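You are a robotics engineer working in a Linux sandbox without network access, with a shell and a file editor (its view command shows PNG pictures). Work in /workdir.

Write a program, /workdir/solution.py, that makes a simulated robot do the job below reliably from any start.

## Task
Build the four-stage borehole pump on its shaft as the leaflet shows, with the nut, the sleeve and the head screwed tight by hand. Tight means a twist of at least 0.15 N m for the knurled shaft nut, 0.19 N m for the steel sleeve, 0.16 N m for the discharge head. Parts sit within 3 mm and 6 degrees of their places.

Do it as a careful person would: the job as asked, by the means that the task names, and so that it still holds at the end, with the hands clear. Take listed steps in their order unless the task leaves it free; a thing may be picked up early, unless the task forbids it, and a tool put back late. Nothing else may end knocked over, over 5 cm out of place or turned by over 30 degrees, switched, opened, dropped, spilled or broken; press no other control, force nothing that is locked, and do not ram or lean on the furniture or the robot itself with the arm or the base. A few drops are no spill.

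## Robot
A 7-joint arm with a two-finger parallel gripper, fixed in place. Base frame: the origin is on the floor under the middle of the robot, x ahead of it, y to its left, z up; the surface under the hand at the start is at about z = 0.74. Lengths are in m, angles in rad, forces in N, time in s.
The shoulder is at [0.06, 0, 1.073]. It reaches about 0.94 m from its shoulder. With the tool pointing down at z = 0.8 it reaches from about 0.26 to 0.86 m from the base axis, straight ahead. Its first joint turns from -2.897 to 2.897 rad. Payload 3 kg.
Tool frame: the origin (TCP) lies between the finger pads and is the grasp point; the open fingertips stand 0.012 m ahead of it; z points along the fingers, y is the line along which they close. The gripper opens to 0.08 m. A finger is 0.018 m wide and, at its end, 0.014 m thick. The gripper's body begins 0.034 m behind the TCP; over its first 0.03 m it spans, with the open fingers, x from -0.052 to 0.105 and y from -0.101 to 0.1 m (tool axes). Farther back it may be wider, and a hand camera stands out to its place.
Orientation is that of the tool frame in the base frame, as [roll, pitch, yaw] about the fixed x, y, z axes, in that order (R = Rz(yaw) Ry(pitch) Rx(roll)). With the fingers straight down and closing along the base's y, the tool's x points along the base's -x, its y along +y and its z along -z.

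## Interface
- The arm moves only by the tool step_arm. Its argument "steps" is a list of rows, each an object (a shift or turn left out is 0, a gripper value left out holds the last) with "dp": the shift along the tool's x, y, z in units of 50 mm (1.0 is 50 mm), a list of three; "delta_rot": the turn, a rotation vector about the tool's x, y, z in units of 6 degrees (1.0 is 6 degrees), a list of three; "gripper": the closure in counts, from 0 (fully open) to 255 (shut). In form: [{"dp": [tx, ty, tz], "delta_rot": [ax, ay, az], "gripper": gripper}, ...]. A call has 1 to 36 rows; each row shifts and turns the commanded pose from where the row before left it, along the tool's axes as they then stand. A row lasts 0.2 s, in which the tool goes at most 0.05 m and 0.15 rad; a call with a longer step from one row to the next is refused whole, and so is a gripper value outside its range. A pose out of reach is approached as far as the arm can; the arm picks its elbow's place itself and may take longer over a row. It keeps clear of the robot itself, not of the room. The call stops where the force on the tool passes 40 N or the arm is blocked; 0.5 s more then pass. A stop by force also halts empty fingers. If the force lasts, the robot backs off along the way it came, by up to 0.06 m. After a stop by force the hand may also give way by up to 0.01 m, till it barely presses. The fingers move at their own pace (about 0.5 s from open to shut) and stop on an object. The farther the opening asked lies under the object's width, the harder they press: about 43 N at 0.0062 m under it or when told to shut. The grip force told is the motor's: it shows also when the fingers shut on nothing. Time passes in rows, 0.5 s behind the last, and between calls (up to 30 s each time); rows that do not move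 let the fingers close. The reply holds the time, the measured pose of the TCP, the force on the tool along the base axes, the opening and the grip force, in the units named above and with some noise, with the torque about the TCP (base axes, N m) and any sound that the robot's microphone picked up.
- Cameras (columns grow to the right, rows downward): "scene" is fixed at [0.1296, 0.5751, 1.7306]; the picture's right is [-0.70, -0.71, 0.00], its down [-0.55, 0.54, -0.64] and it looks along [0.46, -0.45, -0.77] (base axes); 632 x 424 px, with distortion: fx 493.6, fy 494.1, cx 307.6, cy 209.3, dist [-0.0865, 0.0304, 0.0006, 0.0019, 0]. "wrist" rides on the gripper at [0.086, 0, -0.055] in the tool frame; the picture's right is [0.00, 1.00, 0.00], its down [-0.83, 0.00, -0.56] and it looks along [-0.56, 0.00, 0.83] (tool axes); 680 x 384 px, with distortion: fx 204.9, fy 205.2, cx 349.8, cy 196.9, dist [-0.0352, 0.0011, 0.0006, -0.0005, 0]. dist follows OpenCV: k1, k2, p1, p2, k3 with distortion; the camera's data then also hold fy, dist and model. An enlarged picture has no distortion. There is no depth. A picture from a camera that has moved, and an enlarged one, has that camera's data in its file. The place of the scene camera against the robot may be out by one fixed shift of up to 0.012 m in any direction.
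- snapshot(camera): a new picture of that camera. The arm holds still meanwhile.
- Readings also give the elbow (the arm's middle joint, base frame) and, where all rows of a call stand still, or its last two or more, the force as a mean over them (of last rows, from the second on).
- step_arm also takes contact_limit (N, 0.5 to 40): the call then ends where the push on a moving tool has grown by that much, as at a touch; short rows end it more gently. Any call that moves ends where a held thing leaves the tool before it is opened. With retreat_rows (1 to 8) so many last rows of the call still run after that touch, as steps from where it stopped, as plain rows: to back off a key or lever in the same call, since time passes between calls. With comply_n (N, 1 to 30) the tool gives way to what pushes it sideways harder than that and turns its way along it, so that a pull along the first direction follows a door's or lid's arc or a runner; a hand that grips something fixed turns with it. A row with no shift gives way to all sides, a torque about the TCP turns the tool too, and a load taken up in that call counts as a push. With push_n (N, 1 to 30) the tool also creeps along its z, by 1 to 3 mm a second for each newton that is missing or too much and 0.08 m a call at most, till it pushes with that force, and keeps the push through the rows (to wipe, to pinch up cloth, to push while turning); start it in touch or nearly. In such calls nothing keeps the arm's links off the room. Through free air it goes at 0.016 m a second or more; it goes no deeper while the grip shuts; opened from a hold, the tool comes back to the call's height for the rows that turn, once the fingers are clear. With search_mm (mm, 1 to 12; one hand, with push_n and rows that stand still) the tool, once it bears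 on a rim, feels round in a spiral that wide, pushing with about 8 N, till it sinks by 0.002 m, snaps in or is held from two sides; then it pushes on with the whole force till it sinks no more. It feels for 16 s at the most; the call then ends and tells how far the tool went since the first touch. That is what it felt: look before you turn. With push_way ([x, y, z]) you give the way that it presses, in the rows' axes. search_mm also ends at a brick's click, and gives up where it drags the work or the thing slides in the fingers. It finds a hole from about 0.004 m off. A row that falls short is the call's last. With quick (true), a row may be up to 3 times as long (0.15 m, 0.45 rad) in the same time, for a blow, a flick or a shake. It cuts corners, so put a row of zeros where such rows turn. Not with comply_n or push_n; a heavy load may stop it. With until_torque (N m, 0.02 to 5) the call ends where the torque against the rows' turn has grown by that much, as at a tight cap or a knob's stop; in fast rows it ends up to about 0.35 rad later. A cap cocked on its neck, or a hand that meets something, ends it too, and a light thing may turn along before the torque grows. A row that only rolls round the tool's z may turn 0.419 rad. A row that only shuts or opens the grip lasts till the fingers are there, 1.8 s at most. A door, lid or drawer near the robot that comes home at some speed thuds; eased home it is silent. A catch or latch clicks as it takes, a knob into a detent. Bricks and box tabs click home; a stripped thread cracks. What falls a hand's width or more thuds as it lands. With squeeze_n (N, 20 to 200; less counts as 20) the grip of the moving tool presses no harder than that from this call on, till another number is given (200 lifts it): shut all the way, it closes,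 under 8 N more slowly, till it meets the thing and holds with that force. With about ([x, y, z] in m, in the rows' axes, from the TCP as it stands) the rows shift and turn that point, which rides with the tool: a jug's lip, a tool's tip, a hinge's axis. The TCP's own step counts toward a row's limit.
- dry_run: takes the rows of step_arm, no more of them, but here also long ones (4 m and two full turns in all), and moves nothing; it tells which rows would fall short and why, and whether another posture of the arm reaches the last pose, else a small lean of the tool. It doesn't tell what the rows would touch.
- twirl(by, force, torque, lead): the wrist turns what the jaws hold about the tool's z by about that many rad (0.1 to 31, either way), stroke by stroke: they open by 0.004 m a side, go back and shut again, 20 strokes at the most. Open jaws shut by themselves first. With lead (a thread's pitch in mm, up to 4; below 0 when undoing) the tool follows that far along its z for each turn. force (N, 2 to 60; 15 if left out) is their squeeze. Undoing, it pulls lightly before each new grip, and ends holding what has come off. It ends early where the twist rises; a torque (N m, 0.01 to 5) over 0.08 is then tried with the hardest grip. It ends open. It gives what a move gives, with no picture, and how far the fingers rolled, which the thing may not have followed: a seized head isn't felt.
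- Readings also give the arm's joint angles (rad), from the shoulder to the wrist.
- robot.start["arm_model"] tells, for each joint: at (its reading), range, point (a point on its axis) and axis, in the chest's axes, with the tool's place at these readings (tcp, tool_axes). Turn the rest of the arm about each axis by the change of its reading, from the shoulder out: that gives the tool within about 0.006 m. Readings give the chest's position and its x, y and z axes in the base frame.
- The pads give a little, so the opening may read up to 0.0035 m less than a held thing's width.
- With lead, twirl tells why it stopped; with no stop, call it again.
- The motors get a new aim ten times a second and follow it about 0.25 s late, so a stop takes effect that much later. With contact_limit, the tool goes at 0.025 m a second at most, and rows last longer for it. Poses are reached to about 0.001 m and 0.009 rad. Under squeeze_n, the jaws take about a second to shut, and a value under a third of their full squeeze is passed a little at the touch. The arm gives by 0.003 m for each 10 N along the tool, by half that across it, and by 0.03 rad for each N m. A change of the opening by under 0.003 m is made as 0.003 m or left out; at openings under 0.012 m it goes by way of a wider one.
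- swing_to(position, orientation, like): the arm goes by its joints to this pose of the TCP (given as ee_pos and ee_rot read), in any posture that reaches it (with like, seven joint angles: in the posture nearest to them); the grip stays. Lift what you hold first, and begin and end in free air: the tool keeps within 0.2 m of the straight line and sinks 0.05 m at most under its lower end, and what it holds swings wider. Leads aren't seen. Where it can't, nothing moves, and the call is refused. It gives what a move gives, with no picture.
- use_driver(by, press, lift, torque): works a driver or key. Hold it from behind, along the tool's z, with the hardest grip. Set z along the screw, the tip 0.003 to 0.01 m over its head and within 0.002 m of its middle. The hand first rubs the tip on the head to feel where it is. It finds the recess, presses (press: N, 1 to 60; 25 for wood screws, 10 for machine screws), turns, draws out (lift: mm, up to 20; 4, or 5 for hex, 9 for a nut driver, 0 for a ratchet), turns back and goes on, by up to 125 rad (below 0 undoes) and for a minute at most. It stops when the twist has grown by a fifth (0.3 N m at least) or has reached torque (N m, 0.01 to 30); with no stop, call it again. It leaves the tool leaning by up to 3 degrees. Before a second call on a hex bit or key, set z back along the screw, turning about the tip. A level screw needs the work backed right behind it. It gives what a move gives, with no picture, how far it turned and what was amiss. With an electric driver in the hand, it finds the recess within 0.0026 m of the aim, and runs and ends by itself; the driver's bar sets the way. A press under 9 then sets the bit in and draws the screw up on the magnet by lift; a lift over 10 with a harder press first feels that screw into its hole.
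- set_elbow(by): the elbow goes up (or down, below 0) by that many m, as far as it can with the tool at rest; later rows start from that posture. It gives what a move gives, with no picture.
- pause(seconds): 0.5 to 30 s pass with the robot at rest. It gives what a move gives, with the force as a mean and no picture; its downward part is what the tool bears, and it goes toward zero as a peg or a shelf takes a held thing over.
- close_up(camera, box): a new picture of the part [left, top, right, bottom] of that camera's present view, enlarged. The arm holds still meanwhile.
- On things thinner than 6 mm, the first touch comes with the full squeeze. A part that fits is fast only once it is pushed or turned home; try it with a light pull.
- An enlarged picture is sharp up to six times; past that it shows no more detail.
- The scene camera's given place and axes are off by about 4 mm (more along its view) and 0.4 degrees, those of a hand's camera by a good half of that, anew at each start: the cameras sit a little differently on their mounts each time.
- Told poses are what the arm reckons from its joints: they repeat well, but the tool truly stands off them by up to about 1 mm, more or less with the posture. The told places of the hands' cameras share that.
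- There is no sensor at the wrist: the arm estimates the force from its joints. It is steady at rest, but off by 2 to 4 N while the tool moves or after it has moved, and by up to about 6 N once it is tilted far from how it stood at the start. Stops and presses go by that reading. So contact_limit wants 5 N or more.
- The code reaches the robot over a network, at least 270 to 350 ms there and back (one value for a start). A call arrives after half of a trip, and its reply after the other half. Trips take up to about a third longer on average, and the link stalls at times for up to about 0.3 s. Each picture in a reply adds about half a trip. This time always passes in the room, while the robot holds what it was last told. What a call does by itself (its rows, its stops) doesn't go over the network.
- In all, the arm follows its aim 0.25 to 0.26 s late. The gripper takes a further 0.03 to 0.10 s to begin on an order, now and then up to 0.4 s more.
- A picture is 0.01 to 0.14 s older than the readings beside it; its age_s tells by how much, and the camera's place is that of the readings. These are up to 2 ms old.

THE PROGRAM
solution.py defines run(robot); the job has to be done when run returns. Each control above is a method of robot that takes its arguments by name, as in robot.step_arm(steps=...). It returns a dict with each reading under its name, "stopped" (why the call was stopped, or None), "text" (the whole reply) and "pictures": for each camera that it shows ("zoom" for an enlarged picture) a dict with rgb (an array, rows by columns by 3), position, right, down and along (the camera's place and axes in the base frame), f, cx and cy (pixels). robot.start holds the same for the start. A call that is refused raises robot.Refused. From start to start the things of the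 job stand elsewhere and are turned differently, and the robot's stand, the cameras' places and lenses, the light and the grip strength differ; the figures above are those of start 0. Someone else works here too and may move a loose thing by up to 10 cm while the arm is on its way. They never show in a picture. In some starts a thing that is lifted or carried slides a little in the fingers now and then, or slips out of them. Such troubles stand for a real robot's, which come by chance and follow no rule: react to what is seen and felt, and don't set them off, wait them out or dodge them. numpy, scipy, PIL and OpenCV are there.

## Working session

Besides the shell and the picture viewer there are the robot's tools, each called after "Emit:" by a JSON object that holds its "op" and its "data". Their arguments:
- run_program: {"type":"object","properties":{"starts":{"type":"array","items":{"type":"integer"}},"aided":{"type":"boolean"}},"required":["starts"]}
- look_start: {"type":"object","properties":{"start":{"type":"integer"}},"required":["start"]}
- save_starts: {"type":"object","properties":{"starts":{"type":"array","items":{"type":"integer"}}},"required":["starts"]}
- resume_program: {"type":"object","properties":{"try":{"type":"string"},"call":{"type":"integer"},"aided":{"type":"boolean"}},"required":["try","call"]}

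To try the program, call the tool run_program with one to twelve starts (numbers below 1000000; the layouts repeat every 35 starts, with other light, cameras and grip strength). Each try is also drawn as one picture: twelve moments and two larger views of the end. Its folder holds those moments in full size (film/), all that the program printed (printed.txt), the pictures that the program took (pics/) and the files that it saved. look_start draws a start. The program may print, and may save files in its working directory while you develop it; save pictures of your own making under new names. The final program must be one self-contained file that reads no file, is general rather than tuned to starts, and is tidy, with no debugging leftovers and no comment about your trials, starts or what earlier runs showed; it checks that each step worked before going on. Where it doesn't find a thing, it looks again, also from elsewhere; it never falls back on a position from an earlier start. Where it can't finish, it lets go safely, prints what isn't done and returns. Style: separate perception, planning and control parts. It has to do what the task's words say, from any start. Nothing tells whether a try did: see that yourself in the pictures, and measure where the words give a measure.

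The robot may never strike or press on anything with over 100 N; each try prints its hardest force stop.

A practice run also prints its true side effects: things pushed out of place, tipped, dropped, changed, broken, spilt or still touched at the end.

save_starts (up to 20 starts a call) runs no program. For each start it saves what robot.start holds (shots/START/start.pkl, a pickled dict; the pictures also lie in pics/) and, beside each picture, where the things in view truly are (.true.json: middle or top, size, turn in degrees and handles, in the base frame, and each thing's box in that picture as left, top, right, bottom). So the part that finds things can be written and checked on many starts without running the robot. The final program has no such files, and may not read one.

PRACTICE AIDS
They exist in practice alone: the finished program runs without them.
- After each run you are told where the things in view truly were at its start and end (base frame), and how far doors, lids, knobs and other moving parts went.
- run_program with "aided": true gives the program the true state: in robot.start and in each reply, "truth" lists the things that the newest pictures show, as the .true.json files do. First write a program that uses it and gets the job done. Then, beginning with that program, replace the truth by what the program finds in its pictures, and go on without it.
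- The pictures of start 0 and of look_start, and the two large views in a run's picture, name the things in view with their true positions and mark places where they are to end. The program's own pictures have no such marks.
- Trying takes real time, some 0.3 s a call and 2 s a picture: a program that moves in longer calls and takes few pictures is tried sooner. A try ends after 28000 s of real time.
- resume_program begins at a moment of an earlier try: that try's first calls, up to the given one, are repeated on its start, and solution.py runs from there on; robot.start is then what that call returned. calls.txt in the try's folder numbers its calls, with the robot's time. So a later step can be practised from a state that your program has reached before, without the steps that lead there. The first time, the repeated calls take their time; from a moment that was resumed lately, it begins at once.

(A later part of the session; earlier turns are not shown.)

```bash
cd /workdir && cat dev/src/60_plan.py
```

```text
# ======================================================================================
# Planning: reach, clearance, grasps, free places
# ======================================================================================

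DOWN = np.diag([-1.0, 1.0, -1.0])
ROLL_RANGE, EASY_ROLLS = (-1.75, 3.3), (-1.2, 2.4)
UPPER_ARM, FOREARM, WRIST_OFFSET, FLANGE, LINK_RADIUS = 0.3266, 0.3928, 0.088, 0.2072, 0.053
FOREARM_KINK, WRIST_NEAREST, WRIST_REACH = 0.212, 0.225, 0.714
TRAVEL_Z = 1.0
LEAST_ROOM = 0.003
ROW_SHIFT, ROW_TURN = 0.042, 0.135


def tool_pose(bearing, radius, z, tilt_x=0.0, tilt_y=0.0, roll=0.0):
    """A tool pose in the arm's own terms: its place about the shoulder's vertical, its tilt
    about the outward and the sideways axis, and its roll (0: camera towards the robot)."""
    return Pose(np.array([*(SHOULDER + radius * level(bearing))[:2], z]),
                rot_z(bearing) @ rot([tilt_x, tilt_y, 0]) @ rot_z(roll) @ DOWN)


def arm_terms(pose):
    """The inverse of tool_pose."""
    bearing = heading(pose.p - SHOULDER)
    R = rot_z(-bearing) @ pose.R @ DOWN
    tilt = unit(np.cross(UP, R[:, 2])) * lean_of(R)
    middle = np.mean(ROLL_RANGE)
    roll = middle + wrap(heading((rot(-tilt) @ R)[:, 0]) - middle)
    return np.array([bearing, gap(pose.p, SHOULDER), pose.p[2], tilt[0], tilt[1], roll])


def path_along(corners, pace):
    """Poses, one a row, that ease the tool along a chain of arm terms."""
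    fine = np.vstack([np.linspace(a, b, 8, endpoint=False) for a, b in zip(corners, corners[1:])] + [corners[-1]])
    steps = steps_between([tool_pose(*terms) for terms in fine])
    rows = np.cumsum([0] + [max(np.linalg.norm(s.p) / ROW_SHIFT, np.linalg.norm(rotvec(s.R)) / ROW_TURN, 1e-9)
                            for s in steps]) / pace
    count = 1 if rows[-1] < 0.25 else int(rows[-1]) + 3
    speeds = np.minimum(np.minimum(np.arange(count) + 1, count - np.arange(count)), 3)
    return [tool_pose(*(np.interp(row, rows, column) for column in fine.T))
            for row in rows[-1] * np.cumsum(speeds) / speeds.sum()]


def steps_between(poses):
    return [a.inverse() @ b for a, b in zip(poses, poses[1:])]


def tool_over(point, z, roll=0.0):
    """The tool pointing down over a point, or as near to that as the arm reaches."""
    return tool_pose(heading(point - SHOULDER), np.clip(gap(point, SHOULDER), 0.32, 0.75), z, roll=roll)


def viewpoint_for(point, roll):
    """The tool's pose for a close look at a point on the bench. Where the tool cannot get over
    the point, it is rolled so that the camera still sees it."""
    distance = gap(point, SHOULDER)
    rolls = (-0.6, 0.6) if distance > 0.74 else (1.2, 2.4) if distance < 0.28 else EASY_ROLLS
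    return tool_over(point, TRAVEL_Z, np.clip(roll, *rolls))


def posture(tool):
    """The arm with its elbow up: the wrist, the axis on which it bends, the forearm's direction,
    and the sine of the angle by which the tool is bent back over the forearm."""
    along = tool.R[:, 2]
    flange = tool.p - FLANGE * along
    wrist = flange - WRIST_OFFSET * level(heading(flange - SHOULDER))
    for _ in range(4):
        span, side = np.linalg.norm(wrist - SHOULDER), level(heading(wrist - SHOULDER) + np.pi / 2)
        dip = np.arccos(min((span ** 2 + FOREARM ** 2 - UPPER_ARM ** 2) / (2 * span * FOREARM), 1))
        forearm = rot((dip + FOREARM_KINK) * side) @ (wrist - SHOULDER) / span
        bend = np.cross(forearm, along)
        hinge = unit(bend * (1 if bend @ side > -abs(along @ side) else -1) + 0.1 * side)
        wrist = flange + WRIST_OFFSET * unit(np.cross(hinge, along))
    return wrist, hinge, forearm, -bend @ side


def within_reach(pose):
    """Whether the arm can take this pose with its elbow up. Under a tilted tool, the last joint
    has to turn by more or less than the tool's roll."""
    _, radius, _, _, _, roll = arm_terms(pose)
    wrist, hinge, _, bent_back = posture(pose)
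    last_joint = roll + wrap(np.arctan2(-hinge @ pose.R[:, 0], hinge @ pose.R[:, 1]) - roll)
    return (gap(wrist, SHOULDER) > WRIST_NEAREST and np.linalg.norm(wrist - SHOULDER) < WRIST_REACH
            and radius > 0.19 and bent_back < 0.3 and ROLL_RANGE[0] < roll < ROLL_RANGE[1]
            and ROLL_RANGE[0] - 0.2 < last_joint < ROLL_RANGE[1] + 0.2)


def box_points(low, high):
    """Points on the faces of a box, about a centimetre apart."""
    axes = [np.linspace(a, b, int((b - a) / 0.012) + 2) for a, b in zip(low, high)]
    grid = np.stack(np.meshgrid(*axes), axis=-1).reshape(-1, 3)
    return grid[(np.isclose(grid, low) | np.isclose(grid, high)).any(axis=1)]


PALM_POINTS = np.vstack([
    box_points([-0.027, -0.102, -0.055], [0.027, 0.102, -0.034]),
    box_points([-0.032, -0.102, -0.105], [0.032, 0.102, -0.06])[::2],
    box_points([0.07, -0.018, -0.085], [0.107, 0.018, -0.046]),
    box_points([0.035, -0.006, -0.11], [0.07, 0.006, -0.075]),
    box_points([-0.053, -0.03, -0.085], [-0.03, 0.03, -0.046])])
WRIST_POINTS = np.vstack([prism(Pose(-z * UP), 0.068, 0, sides=12) for z in (0.13, 0.17, 0.21, 0.25, 0.29)])
BODY_POINTS = np.vstack([PALM_POINTS, WRIST_POINTS])


def finger_points(opening):
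    section = [(0, 0.012), (0.007, 0.012), (0.014, 0.012), (0.015, 0.003), (0.017, -0.006),
               (0.023, -0.014), (0.028, -0.023), (0, 0), (0, -0.01)]
    return np.array([[x, side * (opening / 2 + y), z]
                     for y, z in section for x in (-0.009, 0, 0.009) for side in (-1, 1)])


def forearm_points(tool):
    """Middles of balls of LINK_RADIUS that cover the wrist's joints and the forearm, which
    passes the wrist on its left."""
    wrist, hinge, forearm, _ = posture(tool)
    balls = np.array([(-0.04, 0), (0, -0.003), (0, 0.04), (0, 0.085), (0.05, 0.08), (0.1, 0.07), (0.15, 0.055),
                      (0.2, 0.035), (0.21, -0.005), (0.26, 0)])
    return wrist + balls @ [-forearm, hinge]


def distance_to_cylinder(points, pose, radius, height):
    x, y, z = ((points - pose.p) @ pose.R).T
    out, beyond = np.hypot(x, y) - radius, np.maximum(z - height, -z)
    return (np.hypot(np.maximum(out, 0), np.maximum(beyond, 0)) + np.minimum(np.maximum(out, beyond), 0)).min()


def distance_to_thing(points, thing):
    return distance_to_cylinder(points, thing.pose, thing.kind.shape.radius, thing.kind.shape.height)


def clearance(bench, points, but=None):
    """The least distance from these points to the stand, the leaflet and the loose parts."""
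    x, y, z = bench.stand.inverse().apply(points).T
    distances = [np.max([np.abs(x) - 0.055, np.abs(y) - 0.055, z - 0.011], axis=0).min(),
                 distance_to_cylinder(points, bench.stand, 0.036, 0.017),
                 distance_to_cylinder(points, bench.stand, 0.029, bench.stack_top - TABLE_Z),
                 distance_to_cylinder(points, bench.stand, 0.005, SHAFT_TOP - TABLE_Z)]
    if bench.leaflet:
        x, y, z = bench.leaflet.inverse().apply(points).T
        face = (z * LEAFLET_DEPTH - x * LEAFLET_HEIGHT) / np.hypot(LEAFLET_DEPTH, LEAFLET_HEIGHT)
        distances.append(np.max([face, np.abs(y) - LEAFLET_HALF_WIDTH, z - LEAFLET_HEIGHT], axis=0).min() - 0.008)
    middle = points.mean(axis=0)
    return min(distances + [distance_to_thing(points, t) for t in bench.things
                            if t is not but and gap(t.centre, middle) < 0.35])


def too_low_by(tool, opening=0.0):
    """How far the tool has to rise for fingertips, palm and wrist to keep clear of the bench."""
    lowest = min((points @ tool.R[2]).min() - margin for points, margin in (
        (finger_points(opening), 0.002), (PALM_POINTS, 0.005), (WRIST_POINTS, 0.028)))
    return max(TABLE_Z - tool.p[2] - lowest, 0.0)


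def arm_room(bench, tool):
    """The room that the wrist and the forearm have with the tool at this pose."""
    points = forearm_points(tool)
    return min(clearance(bench, points), points[:, 2].min() - TABLE_Z) - LINK_RADIUS


def hand_room(bench, tool, opening, thing):
    """The room that the hand has at this pose, about a thing; 0 where it would touch."""
    body, fingers = tool.apply(BODY_POINTS), tool.apply(finger_points(opening))
    near_thing = min(distance_to_cylinder(body, thing.pose @ Pose(z0 * MM * UP), max(r0, r1) * MM, (z1 - z0) * MM)
                     for z0, z1, r0, r1, _ in thing.kind.shape.bodies)
    if too_low_by(tool, opening) > 1e-6 or near_thing < 0.0025:
        return 0.0
    return clearance(bench, np.vstack([body, fingers]), but=thing)


def grasp_room(bench, tool, opening, thing, cautious):
    """The room that hand and arm have at a grasp and on the way to it. To be `cautious` is to
    allow for an elbow that does not stand quite where it is expected."""
    allowance = (0.005 + 0.02 * lean_of(DOWN @ tool.R)) * cautious
    return min(min(hand_room(bench, pose, opening, thing), arm_room(bench, pose) - allowance)
               for pose in (tool, backed_off(tool)))


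def backed_off(tool):
    """Where the tool comes from on its way to a grasp, and goes to after it."""
    return tool.shifted(0.03 * UP - 0.025 * tool.R[:, 2])


def skyline(bench, points, margin):
    """The height of what may stand under these points, or within `margin` of that."""
    heights = np.full(len(points), TABLE_Z + 2 * HEAD_SHAPE.radius)
    towers = [(bench.stand.p, max(bench.stack_top, SHAFT_TOP))] + [
        (t.centre, t.outline()[:, 2].max()) for t in bench.things if t.kind is SLEEVE]
    for middle, top in towers:
        over = np.linalg.norm((points - middle)[:, :2], axis=1) < SLEEVE_SHAPE.radius + margin
        heights = np.maximum(heights, top * over)
    if bench.leaflet:
        x, y, _ = bench.leaflet.inverse().apply(points).T
        face = TABLE_Z + LEAFLET_HEIGHT * np.minimum((x + margin) / LEAFLET_DEPTH, 1)
        heights = np.maximum(heights, face * (np.abs(y) < LEAFLET_HALF_WIDTH + margin))
    return heights


def passing_height(bench, tool, load):
    """The least height of the tool at which hand, load and forearm pass over everything."""
    hand = np.vstack([BODY_POINTS, finger_points(0.08)] + ([load.outline()] if load else []))
    return tool.p[2] + 0.011 + max((skyline(bench, points, size + 0.03) + size - points[:, 2]).max()
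                                   for points, size in ((tool.apply(hand), 0), (forearm_points(tool), LINK_RADIUS)))


def plan_crossing(bench, start, goal, load, height=None):
    """Poses that lead across the bench, from over one set of arm terms to over another: at the
    height given, else high with an empty hand and no higher than need be with a load."""
    terms = np.linspace(start, goal, len(path_along([start, goal], 0.5)) + 1)
    if height:
        heights = np.full(len(terms), height)
    else:
        heights = np.array([passing_height(bench, tool_pose(*t).at_height(0.9), load) for t in terms])
        heights = np.maximum(maximum_filter1d(heights, 3), 0 if load else TRAVEL_Z)
    heights[[0, -1]] = np.maximum(heights[[0, -1]], [start[2], goal[2]])
    terms[:, 2] = np.minimum(np.maximum.accumulate(heights), np.maximum.accumulate(heights[::-1])[::-1])
    return [tool_pose(*t) for t in terms]


def awkwardness(tool, roll):
    """How much the wrist has to do for a pose: rolling, and tilting, above all inwards."""
    _, _, _, tilt_x, tilt_y, needed = arm_terms(tool)
    return (0.1 * abs(needed - roll) + 0.4 * max(abs(needed - 0.6) - 1.8, 0)
            + 0.5 * np.hypot(tilt_x, tilt_y) + 0.6 * max(tilt_y, 0))


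def ways_to_rest(load, either_end):
    """How a held thing can be put on the bench, the best way first: the cost, which grows with
    the lean that it will be left at, and the tool's pose for a place at the origin."""
    kind, axis, ways = load.kind, load.pose.R[:, 2], []
    for rest in kind.rests:
        left_at = min(rest, 180 - rest) if either_end else rest
        most = kind.rights_itself if left_at == 0 else kind.settles
        for slack, side in itertools.product(range(-most, most + 1, 5), (1, -1)):
            pitch = wrap(side * (rest + slack) * DEG - np.arctan2(-axis[0], -axis[2]))
            if abs(pitch) > 100 * DEG or not 0 <= rest + slack <= 180:
                continue
            R = DOWN @ rot([0, pitch, 0])
            part = load.moved(Pose(np.zeros(3), R))
            tool = Pose(-part.centre, R).at_height(TABLE_Z + kind.shape.depth_below(part.pose.R) - part.pose.p[2])
            fall = too_low_by(tool)
            if fall < min(0.012, 0.0005 * (kind.rights_itself + 2)):
                cost = (0.06 * left_at + 1.2 * abs(slack) / max(most, 5) + 0.5 * abs(pitch)
                        + 0.5 * (pitch < -60 * DEG) + 100 * fall)
                ways.append((cost, tool.shifted(fall * UP)))
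    return sorted(ways, key=lambda way: way[0])


@dataclass
class Grasp:
    """A way to take a thing. Unless it is `straight`, it serves to turn or move the thing."""
    tool: Pose
    width: float
    opening: float
    straight: bool
    cost: float


def between_pads(load):
    """A load as the closing fingers leave it: its axis midway between them."""
    axis = load.pose.R[:, 2]
    nearest = load.pose.p - axis * (load.pose.p @ axis)
    return load.moved(Pose(-nearest * [0, 1, 0]))


def straight_grasps(thing):
    """Tool poses that take an upright thing along its axis; a hexagon by its flats."""
    turns = np.arange(0, 360, 60 if thing.kind.hexagon else 15)
    return [thing.pose @ Pose(thing.kind.grip_height * UP, rot_z(turn * DEG) @ DOWN) for turn in turns]


def slanted_grasps(thing, either_end):
    """Tool poses that take a thing across its axis, each with the cost of what it leads to."""
    kind, axis = thing.kind, thing.pose.R[:, 2]
    frame = Pose(thing.pose.p, rot_z(heading(axis)) @ rot([0, lean_of(thing.pose.R), 0]))
    on_end, far = abs(axis[2]) > 0.95, gap(thing.centre, SHOULDER) > 0.8
    heights = [kind.grip_height] if thing.upright else np.array(kind.waists) * MM
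    spins = [0] if on_end else [0, -20, 20, -40, 40]
    for height, pitch, spin in itertools.product(heights, range(-180, 180, 5), spins):
        lever = 15 * abs(height - kind.shape.height / 2) * (kind is SLEEVE)
        for half_turn in (0,) if on_end else (0, 180):
            tool = frame @ Pose(height * UP, rot_z((spin + half_turn) * DEG) @ DOWN @ rot([0, pitch * DEG, 0]))
            lift = too_low_by(tool, 2 * kind.shape.radius + 0.018)
            off_pad = np.abs(lift * tool.R[2, ::2]) > ([0.003, 0.004] if thing.upright else [0.007, 0.0095])
            if tool.R[2, 2] > 0.01 or off_pad.any():
                continue
            tool = tool.shifted(lift * UP)
            for outcome, _ in ways_to_rest(thing.moved(tool.inverse()), either_end)[:1]:
                cost = 2 + outcome + lever + 60 * lift + 1.5 * abs(tool.R[2, 1])
                for turn in range(0, 360, 5 if far else 15) if on_end else (0,):
                    grasp = Pose(frame.p, rot_z(turn * DEG)) @ Pose(-frame.p) @ tool
                    yield grasp, cost
                    if far and on_end and abs(pitch) >= 25:
                        yield grasp.shifted(-0.006 * level(heading(grasp.R[:, 2]))), cost + 1


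def plan_grasps(bench, thing, roll, either_end, tight_ones=True):
    """Yields the grasps that lie within reach with hand and arm clear, the best first."""
    kind = thing.kind
    width = kind.width if thing.upright else 2 * kind.shape.radius

    def with_room(choices, straight, cautious):
        found = []
        for tool, cost in sorted(((t, c + awkwardness(t, roll)) for t, c in choices), key=lambda c: c[1]):
            if len(found) == 12:
                break
            if not (within_reach(tool) and within_reach(tool.at_height(TRAVEL_Z))):
                continue
            for margin in (0.018, 0.010):
                room = grasp_room(bench, tool, width + margin, thing, cautious)
                if room > LEAST_ROOM:
                    cramped = 120 * max(0.016 - room, 0) + 40 * (0.018 - margin)
                    found.append(Grasp(tool, width, width + margin, straight, cost + cramped))
                    break
        return sorted(found, key=lambda grasp: grasp.cost)

    for cautious in (True, False) if tight_ones else (True,):
        if thing.upright:
            yield from with_room([(tool, 0) for tool in straight_grasps(thing)], True, cautious)
        yield from with_room(slanted_grasps(thing, either_end), False, cautious)


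def untried_first(grasps, blocked):
    """The same grasps, with those last that resemble a pose at which the hand was blocked."""
    alike = []
    for grasp in grasps:
        if any(grasp.tool.is_near(tool, 0.01, 25 * DEG) for tool in blocked):
            alike.append(grasp)
        else:
            yield grasp
    yield from alike


def follow_part(grasp, before, after):
    """The grasp's tool pose for a part whose pose has been measured anew. Only a straight grasp
    follows the part's turn about its own axis."""
    if grasp.straight:
        return after @ before.inverse() @ grasp.tool
    return Pose(after.p, rot(np.cross(before.R[:, 2], after.R[:, 2]))) @ Pose(-before.p) @ grasp.tool


def side_grasps(bench, thing, roll):
    """Tool poses that take a part low on the shaft from the side, with room for hand and arm,
    the best first."""
    point, rated = thing.pose.apply((thing.kind.shape.height - 0.003) * UP), []
    for turn, pitch in itertools.product(range(0, 360, 15), range(-85, 90, 10)):
        tool = Pose(point, rot_z(turn * DEG) @ DOWN @ rot([0, pitch * DEG, 0]))
        if within_reach(tool) and within_reach(tool.at_height(TRAVEL_Z)):
            room = grasp_room(bench, tool, thing.kind.width + 0.022, thing, True)
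            if room > LEAST_ROOM:
                rated.append((awkwardness(tool, roll) + 120 * max(0.008 - room, 0), tool))
    return [tool for _, tool in sorted(rated, key=lambda r: r[0])]


def can_grasp(bench, thing, tight_ones=True):
    return any(plan_grasps(bench, thing, 0.0, thing.kind.even, tight_ones))


def things_in_the_way(bench, thing):
    """The neighbours that keep the hand from the best grasp of a thing."""
    for grasp in plan_grasps(bench.with_only([thing]), thing, 0.0, thing.kind.even):
        return [other for other in bench.things if other is not thing and grasp_room(
            bench.with_only([other]), grasp.tool, grasp.opening, thing, False) < LEAST_ROOM + 0.005]
    return []


def free_places(bench, near):
    """Bare places on the bench that the pump does not hide, the roomiest and handiest first."""
    away = heading(bench.stand.p - SHOULDER)
    places = np.array([tool_pose(away + a, r, TABLE_Z).p
                       for r in np.arange(0.42, 0.73, 0.025) for a in np.arange(-60, 61, 3) * DEG])
    rated = []
    for place, inside in zip(places, bench.edge_distance(places)):
        room = min(clearance(bench, place + np.outer([0.02, 0.1], UP)), inside - 0.03,
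                   gap(place, bench.stand.p) - 0.1)
        behind, beside, _ = (place - bench.stand.p) @ rot_z(away)
        if room > 0.04 and (behind < 0 or abs(beside) > 0.17):
            far = max(gap(place, SHOULDER) - 0.56, 0)
            rated.append((gap(place, near) + 6 * max(0.13 - room, 0) + 3 * far, place))
    return [place for _, place in sorted(rated, key=lambda r: r[0])]


def plan_set_down(bench, load, either_end, near, roll):
    """Yields tool poses that put a held thing on a free place, as upright as it can be left."""
    places = free_places(bench, near)[:60]
    for _, resting in ways_to_rest(load, either_end)[:4]:
        for place in places:
            tools = [Pose(place * [1, 1, 0], rot_z(heading(place - SHOULDER) + turn)) @ resting
                     for turn in np.arange(0, 360, 30) * DEG]
            outward = level(heading(place - SHOULDER))
            for tool in sorted(tools, key=lambda t: awkwardness(t, roll) + abs(t.R @ load.pose.R[:, 2] @ outward)):
                thing = load.moved(tool)
                if (within_reach(tool) and within_reach(tool.at_height(TRAVEL_Z))
                        and clearance(bench, thing.outline()) > 0.025
                        and min(clearance(bench, pose.apply(BODY_POINTS)) for pose in (tool, backed_off(tool))) > 0.02
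                        and arm_room(bench, tool) > 0.03
                        and bench.edge_distance(tool.apply(-0.25 * UP[None]))[0] > 0):
                    yield tool


def plan_raking(bench, load, thing, roll):
    """Pairs of tool poses between which the free end of the held sleeve, hooked behind a thing,
    draws it towards the robot, the best pair first."""
    outline, hook, rated = thing.outline(), 0.007, []
    for swing, lean, spin, length in itertools.product(
            (0, -15, 15, -30, 30), (45, 50, 55, 60), (90, -90), (0.1, 0.07, 0.04)):
        frame = rot_z(heading(thing.centre - SHOULDER) + swing * DEG)
        way, slanted = frame[:, 0], frame @ rot([0, -lean * DEG, 0])
        behind = ((outline - thing.centre) @ way).max() + hook * np.tan(lean * DEG) + 0.003
        lip = Pose(thing.centre + behind * way).at_height(outline[:, 2].max() - hook).p
        tool = Pose(np.zeros(3), slanted @ rot_z(spin * DEG) @ DOWN)
        axis = tool.R @ load.pose.R[:, 2]
        tool.p = lip + SLEEVE_SHAPE.radius * unit(UP - axis * axis[2]) - tool.R @ load.pose.p
        if not (within_reach(tool) and within_reach(tool.at_height(TRAVEL_Z))):
            continue
        moved = np.vstack([outline, *(prism(tool @ load.pose, SLEEVE_SHAPE.radius, z) for z in (0.04, 0.08, 0.12))])
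        room = min(min(clearance(bench, moved - pull * way, but=thing),
                       grasp_room(bench, tool.shifted(-pull * way), SLEEVE.width, thing, True))
                   for pull in np.linspace(0, length, 4))
        if room > LEAST_ROOM:
            cost = awkwardness(tool, roll) - 20 * length * np.cos(swing * DEG) + 120 * max(0.012 - room, 0)
            rated.append((cost, tool, tool.shifted(-length * way)))
    return [(start, end) for _, start, end in sorted(rated, key=lambda r: r[0])]


def plan_mounting(axis, load, roll):
    """The pose of the part on the pump's axis for which the tool needs to roll least."""
    step = 60 if load.kind is IMPELLER else 10
    poses = turned(axis, np.arange(0, 360, step) * DEG)
    wanted = np.clip(roll, -0.9, 2.4)
    return min(poses, key=lambda pose: abs(arm_terms(pose @ load.pose.inverse())[5] - wanted))
```

```bash
cd /workdir && cat dev/lib.py; grep -n leaflet runs/072_start214/printed.txt | head -3; ls runs/072_start214/*.pkl; python3 - <<'E'
from PIL import Image
import glob
al=sorted(glob.glob('runs/072_start214/pics/*.png'))
print(len(al),[a.split('/')[-1] for a in al[-12:]])
fs=[a for a in al if 'wrist' in a][-2:]+al[-1:]+[sorted(glob.glob('runs/072_start214/film/*'))[-1]]
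ims=[Image.open(f).convert('RGB') for f in fs]
w,h=680,384
o=Image.new('RGB',(2*w,2*h))
for i,im in enumerate(ims): o.paste(im.resize((w,h)),((i%2)*w,(i//2)*h))
o.save('/tmp/a.png')
E
```

```text
import sys,glob,json,os,pickle
sys.path.insert(0,'/workdir/dev')
for _f in sorted(glob.glob('/workdir/dev/src/*.py')): exec(compile(open(_f).read(),_f,'exec'))
from cam import load
def log(*a): pass
np.set_printoptions(precision=4,suppress=True,linewidth=160)
def rundir(run): return glob.glob(f'/workdir/runs/{run:03d}_*')[0]
def pic(run,n): return load(glob.glob(f'{rundir(run)}/pics/{n:03d}_*.png')[0])
def overlay(v,items,sc=1.0):
    im=cv2.resize(v.rgb,None,fx=sc,fy=sc,interpolation=cv2.INTER_CUBIC)
    for shape,pose in items:
        X,T=edges_in_view(v,shape,pose)
        for p in (v.project(pose.apply(X))+.5)*sc-.5: cv2.circle(im,(int(p[0]*16),int(p[1]*16)),12,(0,255,0),-1,cv2.LINE_AA,4)
    return im
def tile(ims,cols,out='/tmp/a.png',sc=1):
    if sc!=1: ims=[cv2.resize(i,None,fx=sc,fy=sc,interpolation=cv2.INTER_AREA) for i in ims]
    h=max(i.shape[0] for i in ims); w=max(i.shape[1] for i in ims); M=np.zeros((-(-len(ims)//cols)*h,cols*w,3),np.uint8)
    for k,i in enumerate(ims): M[k//cols*h:k//cols*h+i.shape[0],k%cols*w:k%cols*w+i.shape[1]]=i
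    cv2.imwrite(out,M[...,::-1])
def peaks(views,pose,rs,zs,sides=0,k=10,shape=None,centres=[(0,0)],turn=0):
    from scipy.ndimage import maximum_filter
    M=np.zeros((len(zs),len(rs)))
    a=(np.arange(72)+.5)/72*2*np.pi; nm=(np.floor(a*sides/(2*np.pi))+.5)*2*np.pi/sides if sides else a
    U=np.c_[np.cos(a+turn),np.sin(a+turn),0*a]/np.cos(a-nm)[:,None]; T=np.c_[-np.sin(nm+turn),np.cos(nm+turn),0*a]@pose.R.T
    for c in centres:
      X=pose.apply((rs[None,:,None,None]*U+zs[:,None,None,None]*UP+[*c,0])*MM)
      for v in views: M+=np.sqrt(v.contrast(v.project(X),v.normals(X,T),.7)).mean(-1)/len(views)/len(centres)
    I=np.argwhere(M==maximum_filter(M,5)); I=sorted(I,key=lambda i:-M[tuple(i)])[:k]
    return [(round(float(rs[j]),1),round(float(zs[i]),1),round(float(M[i,j]),2)) for i,j in I]
KN={'stage impeller':'impeller','diffuser bowl':'bowl','shaft bush':'bush','valve seat':'seat','check valve':'valve','knurled shaft nut':'nut','steel sleeve':'sleeve','discharge head':'head'}
def truth(s):
    T={}
    for c in('scene','wrist'):
        d=json.load(open(f'/workdir/shots/{s}/pics/000_{c}.true.json'))
        for t in d['things']: T[(t['name'],tuple(t['centre']))]=t
    return list(T.values())
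def start(s): return pickle.load(open(f'/workdir/shots/{s}/start.pkl','rb'))
KK=dict(impeller=IMPELLER,bowl=BOWL,bush=BUSH,seat=SEAT,valve=VALVE,nut=NUT,sleeve=SLEEVE,head=HEAD)
COL=dict(bench=(40,70,40),grey=(120,120,120),red=(255,0,0),blue=(0,0,255),brass=(180,120,0),yellow=(255,255,0),dark=(120,0,120),pale=(255,255,255),steel=(0,200,200))
def show(p):
    im=np.zeros(p.in_view.shape+(3,),np.uint8); im[p.masks['open']]=60
    for k,c in COL.items(): im[p.masks[k]]=c
    return im
def start_views(s):
    st=start(s); tool=Pose(np.array(st['ee_pos']),Rotation.from_euler('xyz',st['ee_rot']).as_matrix())
    return View(st['pictures']['scene']),View(st['pictures']['wrist'],screen=hand_screen(tool,.08))
def P(run,s,k):
    fs=[f for f in sorted(glob.glob(f'/workdir/runs/{run:03d}_start{s}/pics/*.png'),key=lambda f:int(os.path.basename(f).split('_')[0])) if not os.path.basename(f).startswith('000')]
    return load(fs[k-1])
def ST(run,s):
    return pickle.load(open(sorted(glob.glob(f'/workdir/runs/{run:03d}_start{s}/state*.pkl'))[0],'rb'))
def V(run,s,k,opening=None):
    p=P(run,s,k); v=View(p,ST(run,s)['mount'])
    return v
def toolof(v):
    T=Pose(WRIST_CAMERA,np.array([[0,1,0],[-.8290,0,-.5592],[-.5592,0,.8290]]).T)
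    return v.told@T.inverse()
import re
def events(run,s,what,kind):
    out=[];cur=''
    for l in open(f'/workdir/runs/{run:03d}_start{s}/printed.txt'):
        m=re.search(r'STEP \d+ (\w+ \w+)',l)
        if m: cur=m[1]
        m=re.search(r'p(\d+)\]   '+what,l)
        if m and cur==kind.name: out.append((int(m[1]),l.strip()))
    return out
def centre_at(v,z):
    d=v.pose.R@np.r_[(v.size/2-v.centre)/v.focal,1]; return v.pose.p+d*(z-v.pose.p[2])/d[2]
RUNS=[(26,1),(26,2),(32,1),(32,3),(32,4),(32,5)]
def bench_of(run,s,which=-1):
    fs=sorted(glob.glob(f'/workdir/runs/{run:03d}_start{s}/state*.pkl'),key=lambda f:int(re.findall(r'state(\d+)',f)[0]))
    d=pickle.load(open(fs[which],'rb')); K={x.kind.name:x.kind for x in STEPS}
    B=Bench(Pose(*d['stand']),d['leaflet'] and Pose(*d['leaflet'])); B.top=d['top']; B.stack_top=d['stack']; B.middle=d['middle']; B.things=[Thing(K[n],Pose(*p)) for n,p in d['things']]
    return B
def fk(q):
    M=start(0)['arm_model']; T=Pose(np.array([0,0,1.073])); pts=[];ax=[]
    for a,p,n,v in zip(M['at'],M['point'],M['axis'],q):
        p=np.array(p);n=unit(np.array(n)); pts.append(T.apply(p)); ax.append(T.R@n)
        T=T@Pose(p,rot(n*(v-a)))@Pose(-p)
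    return np.array(pts),np.array(ax),T@Pose(np.array(M['tcp']),np.array(M['tool_axes']).T)
4:[17 25 p12] leaflet [0.6334 0.6508 0.74  ]
runs/072_start214/state030.pkl
runs/072_start214/state050.pkl
runs/072_start214/state072.pkl
runs/072_start214/state095.pkl
runs/072_start214/state114.pkl
runs/072_start214/state137.pkl
runs/072_start214/state158.pkl
runs/072_start214/state179.pkl
runs/072_start214/state185.pkl
runs/072_start214/state209.pkl
runs/072_start214/state230.pkl
runs/072_start214/state242.pkl
runs/072_start214/state268.pkl
runs/072_start214/state272.pkl
runs/072_start214/state276.pkl
runs/072_start214/state282.pkl
78 ['295_wrist.png', '297_wrist.png', '301_zoom.png', '303_zoom.png', '310_zoom.png', '313_wrist.png', '315_zoom.png', '317_wrist.png', '319_zoom.png', '322_wrist.png', '324_wrist.png', '326_zoom.png']
```

View /tmp/a.png

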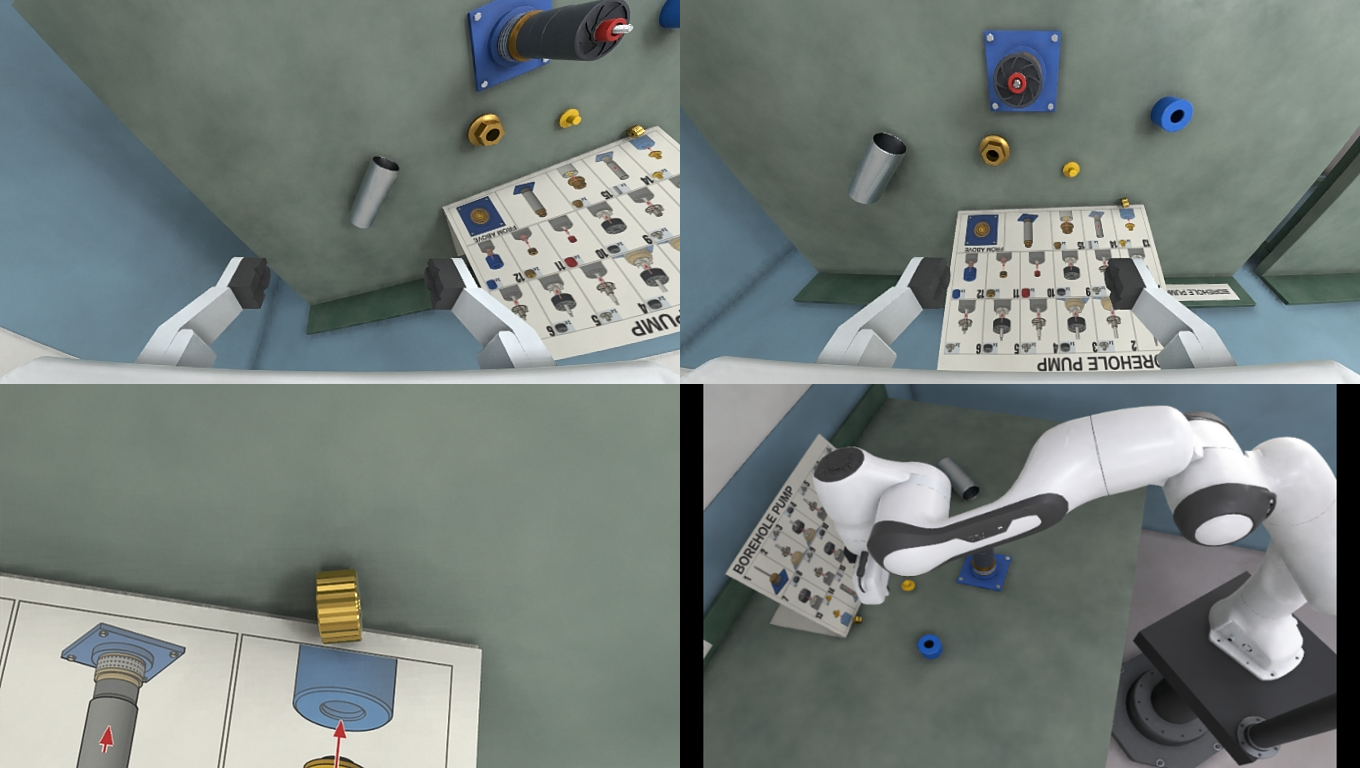

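```bash
cd /workdir && cat dev/src/20_shapes.py | sed -n 1,220p
```

```text
# ======================================================================================
# Shapes (sizes in mm, z up from the foot; a polygon's radius is taken across its flats)
# ======================================================================================

def rim(radius, z, sides=0, centre=(0, 0), turn=0.0):
    """Points and tangents of a level circle, or of a polygon with a corner at `turn`."""
    count = 12 * int(np.clip(radius / 3, 3, 8))
    a = (np.arange(count) + 0.5) / count * 2 * np.pi
    normal = (np.floor(a * sides / (2 * np.pi)) + 0.5) * 2 * np.pi / sides if sides else a
    r = radius / np.cos(a - normal)
    a, normal = a + turn, normal + turn
    points = np.c_[centre[0] + r * np.cos(a), centre[1] + r * np.sin(a), np.full(count, z)]
    return points * MM, np.c_[-np.sin(normal), np.cos(normal), np.zeros(count)]


def line(a, b, count):
    a, b = np.array(a, float), np.array(b, float)
    share = (np.arange(count)[:, None] + 0.5) / count
    return (a + share * (b - a)) * MM, np.tile(unit(b - a), (count, 1))


def hex_ridges(r0, z0, r1, z1, count):
    corners = [level(k * 60 * DEG) / np.cos(30 * DEG) for k in range(6)]
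    return [line(c * r0 + z0 * UP, c * r1 + z1 * UP, count) for c in corners]


class Shape:
    """A stack of bodies (z0, z1, r0, r1, sides), less bores, with the edges that show."""

    def __init__(self, bodies, edges, bores=()):
        self.bodies, self.bores = bodies, bores
        self.points = np.vstack([e[0] for e in edges])
        self.tangents = np.vstack([e[1] for e in edges])
        self.height = max(b[1] for b in bodies) * MM
        self.radius = max(max(b[2:4]) for b in bodies) * MM
        self.profile = MM * np.array([(r / np.cos(np.pi / sides) if sides else r, z)
                                      for z0, z1, r0, r1, sides in bodies for r, z in ((r0, z0), (r1, z1))])

    def depth_below(self, R):
        """How far the lowest point lies under the middle of the foot, in this attitude."""
        lean = lean_of(R)
        return float((self.profile @ [np.sin(lean), -np.cos(lean)]).max())

    @staticmethod
    def _within(points, bodies, margin):
        x, y, z = np.moveaxis(points / MM, -1, 0)
        distance, angle = np.hypot(x, y), np.arctan2(y, x)
        found = np.zeros(z.shape, bool)
        for z0, z1, r0, r1, sides in bodies:
            reach = distance
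            if sides:
                corner = np.pi / 4 if sides == 4 else 0.0
                reach = distance * np.cos((angle - corner) % (2 * np.pi / sides) - np.pi / sides)
            found |= (z > z0 + margin / 2) & (z < z1 - margin / 2) & (
                reach < r0 + (r1 - r0) * (z - z0) / (z1 - z0) - margin)
        return found

    def contains(self, points):
        return self._within(points, self.bodies, 0.2) & ~self._within(points, self.bores, -0.2)

    def visible_edges(self, eye):
        """Points and tangents of the edges and flanks seen from `eye` (the shape's frame)."""
        edges = [(self.points, self.tangents)]
        distance = np.hypot(*eye[:2]) / MM
        for z0, z1, r0, r1, sides in self.bodies:
            if not sides and r0 == r1 and z1 - z0 > 5 and distance > 1.2 * r0:
                for side in (-1, 1):
                    foot = r0 * level(heading(eye) + side * np.arccos(r0 / distance))
                    edges.append(line(foot + z0 * UP, foot + z1 * UP, int(min(z1 - z0, 60) / 1.5)))
        points, tangents = (np.vstack(e) for e in zip(*edges))
        ways = unit(eye - points)
        rays = points[:, None] + ways[:, None] * self._probes(points, ways)[..., None]
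        seen = ~self.contains(rays).any(axis=1)
        return points[seen], tangents[seen]

    def _probes(self, points, ways):
        """Distances along rays at which to test for the shape: some spread out, and those at
        which the rays pass just under the bodies' end faces and flanks."""
        z0, z1, r0, r1, _ = np.array(self.bodies, float).T * MM
        spread = np.tile(np.geomspace(0.7 * MM, 2 * self.radius + self.height, 20), (len(points), 1))
        faces = (np.r_[z0 + 0.6 * MM, z1 - 0.6 * MM] - points[:, 2:]) / (ways[:, 2:] + 1e-9)
        a, b, c = ((u * v)[:, :2].sum(axis=1)[:, None] for u, v in ((ways, ways), (ways, points), (points, points)))
        root = np.sqrt(np.maximum(b * b - a * (c - (np.minimum(r0, r1) - MM) ** 2), 0))
        return np.maximum(np.hstack([spread, faces, (root - b) / (a + 1e-9), (-root - b) / (a + 1e-9)]), 0.7 * MM)


IMPELLER_SHAPE = Shape(
    [(0, 2.2, 20, 20, 0), (0, 22, 6.9, 6.9, 6)],
    [rim(20, 0.6), rim(20, 1.8), rim(19.4, 2.4), rim(6.9, 21.6, 6), rim(4.45, 22, 6), rim(4.1, 21.6, 6),
     *hex_ridges(6.9, 11, 6.9, 21.5, 6), rim(4.3, -0.1, 6)],
    [(0, 22, 4.15, 4.15, 6)])
BOWL_SHAPE = Shape(
    [(0, 21, 25, 25, 0), (20, 22, 26, 24, 0)],
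    [rim(24.9, 0.4), rim(24.9, 21.2), rim(21.3, 22.1), rim(8.4, 22.1), rim(10.8, 22.1),
     rim(24.4, -0.1), rim(21.4, 0), rim(8.6, 18.9)],
    [(0, 22, 8.4, 8.4, 0), (0, 19, 21.4, 21.4, 0)])
BUSH_SHAPE = Shape(
    [(0, 11.8, 8.4, 8.4, 0)],
    [rim(8.4, 0.5), rim(8.4, 11.6), rim(4.8, 11.7), rim(7.9, -0.1), rim(4.8, 0)],
    [(0, 12, 4.8, 4.8, 0)])
NUT_SHAPE = Shape(
    [(0, 12, 10.6, 10.6, 0)],
    [rim(10.5, 0.6), rim(10.6, 11.9), rim(3.3, 12), rim(10.2, -0.1), rim(3.3, 0)],
    [(0, 12, 3.2, 3.2, 0)])
SEAT_SHAPE = Shape(
    [(0, 35.5, 25, 25, 0), (34, 37, 26.5, 23.5, 0)],
    [rim(25, 0.3), rim(24.9, 35.6), rim(10.2, 36.2), rim(24.5, -0.1), rim(21.5, 0), rim(10.3, 34.4)],
    [(0, 37, 10.2, 10.2, 0), (0, 34.5, 21.5, 21.5, 0)])
VALVE_SHAPE = Shape(
    [(0, 5, 10, 10, 0), (4.9, 7.8, 16, 16, 0), (7.5, 9.8, 15, 7, 0), (9.8, 22.6, 7, 7, 0), (22, 24, 7.4, 6, 0)],
    [rim(15.9, 5), rim(15.9, 7.8), rim(6.9, 22.6), rim(6, 24), rim(10, 1.4), rim(8.6, 0)])
HEAD_SHAPE = Shape(
    [(0, 8, 25.5, 25.5, 0), (7.8, 13.6, 27.9, 27.9, 0), (13, 19, 28.8, 20, 0),
     (12, 36.6, 18.5, 18.5, 6), (35, 38.4, 19.8, 17, 6)],
    [rim(27.9, 7.9), rim(27.9, 13.6), rim(18.5, 36.6, 6), rim(16.9, 38.5, 6), rim(11.1, 38.2),
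     *hex_ridges(18.5, 20, 18.5, 36.6, 8), rim(24, 0), rim(20.8, 0), rim(20.8, 8.6), rim(11.2, 18.5)],
    [(0, 39, 11.1, 11.1, 0), (0, 9, 20.8, 20.8, 0), (8.8, 13.5, 20.8, 13.2, 0), (13, 18.5, 13.2, 12, 0)])
SLEEVE_SHAPE = Shape(
    [(0, 141, 28, 28, 0)],
    [rim(28, 0), rim(26, 0), rim(28, 141), rim(26, 141)],
    [(0, 141, 26, 26, 0)])

BOLTS = [(x, y) for x in (-46, 46) for y in (-46, 46)]
STAND_SHAPE = Shape(
    [(0, 6.5, 55, 55, 4), (6, 17, 36, 36, 0), (15, 45, 28, 28, 0), (44, 51.5, 25.5, 25.5, 0),
     (52, 152, 4.3, 4.3, 0)],
    [rim(55, 6.5, 4, turn=45 * DEG), rim(28, 45), rim(24, 53), rim(2, 165),
     *(rim(4.6, 10.5, centre=b) for b in BOLTS)])
SHAFT_SHAPE = Shape(
    [(53, 150.7, 4, 4, 6), (150, 153.4, 4.3, 2.95, 6), (153, 164, 3, 3, 0)],
    [rim(4, 150.7, 6), rim(2.95, 153.4, 6), *hex_ridges(4, 150.7, 2.95, 153.4, 4),
     *hex_ridges(4, 115, 4, 150.7, 10)])
SHAFT_TOP = TABLE_Z + 165 * MM


@dataclass(frozen=True)
class Kind:
    """A sort of part. Upright, it is gripped `grip_height` over its foot, where it is `width`
    wide; otherwise at one of its `waists` (mm), where it is widest. It stays on the bench at
    the leans in `rests`; it `rights_itself` from a lean of so many degrees, and `settles` into
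    the other rests from so many. An `even` part looks the same either way up; one with a
    `top_mark` does but for that."""
    name: str
    shape: Shape
    colour: str
    grip_height: float
    width: float
    waists: tuple
    rests: tuple
    rights_itself: int
    settles: int = 10
    even: bool = False
    hexagon: bool = False
    heavy: bool = False
    top_mark: Shape = None

    def comes_to_rest(self, lean):
        """The lean at which the part ends up when it is let go at this one."""
        if lean < (self.rights_itself + 5) * DEG:
            return 0.0
        return min(np.array(self.rests) * DEG, key=lambda rest: abs(rest - lean))


IMPELLER = Kind("stage impeller", IMPELLER_SHAPE, "pale", 0.024, 0.016, (3,), (0, 90, 132, 180), 50, hexagon=True)
BOWL = Kind("diffuser bowl", BOWL_SHAPE, "dark", 0.022, 0.05, (11,), (0, 90, 180), 35,
            top_mark=Shape([(21, 22, 8.4, 8.4, 0)], [rim(8.4, 22.1)]))
BUSH = Kind("shaft bush", BUSH_SHAPE, "red", 0.015, 0.017, (6,), (0, 90, 180), 25, even=True)
NUT = Kind("shaft nut", NUT_SHAPE, "brass", 0.015, 0.022, (6,), (0, 90, 180), 25, settles=25, even=True)
SEAT = Kind("valve seat", SEAT_SHAPE, "blue", 0.036, 0.05, (12, 18, 25), (0, 90, 180), 25,
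            top_mark=Shape([(35, 36, 10.2, 10.2, 0)], [rim(10.2, 36.2)]))
VALVE = Kind("check valve", VALVE_SHAPE, "yellow", 0.025, 0.014, (7,), (0, 119, 180), 50)
SLEEVE = Kind("steel sleeve", SLEEVE_SHAPE, "steel", 0.136, 0.056, (15, 35, 70, 106, 126), (0, 90, 180), 0,
              even=True, heavy=True)
HEAD = Kind("discharge head", HEAD_SHAPE, "brass", 0.036, 0.043, (11,), (0, 105, 180), 35, hexagon=True)


@dataclass(eq=False)
class Thing:
    """A loose part; its pose is that of the middle of its foot."""
    kind: Kind
    pose: Pose

    @property
    def centre(self):
        return self.pose.apply(UP * self.kind.shape.height / 2)

    @property
    def upright(self):
        return lean_of(self.pose.R) < 15 * DEG

    @property
    def on_end(self):
        return abs(self.pose.R[2, 2]) > np.cos(15 * DEG)

    def moved(self, motion):
        return Thing(self.kind, motion @ self.pose)

    def turned_over(self):
        """The same room, taken up with the ends changed."""
        return Thing(self.kind, self.pose @ Pose(self.kind.shape.height * UP, rot([0, np.pi, 0])))

    def outline(self):
        return prism(self.pose, self.kind.shape.radius, self.kind.shape.height)


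def prism(pose, radius, height, sides=16, turn=0.0):
    ring = [radius * level(turn + 2 * np.pi * k / sides) for k in range(sides)]
    return pose.apply(np.array([p + z * UP for p in ring for z in (0, height)]))


def standing_at(point, yaw=0.0):
    return Pose(np.array([point[0], point[1], TABLE_Z]), rot_z(yaw))


def resting_at(shape, point, yaw, lean):
    """A shape on the bench, its middle over `point` and its axis leaning towards `yaw`."""
    R = rot_z(yaw) @ rot([0, lean, 0])
    return Pose(point - R[:, 2] * shape.height / 2, R).at_height(TABLE_Z + shape.depth_below(R))
```

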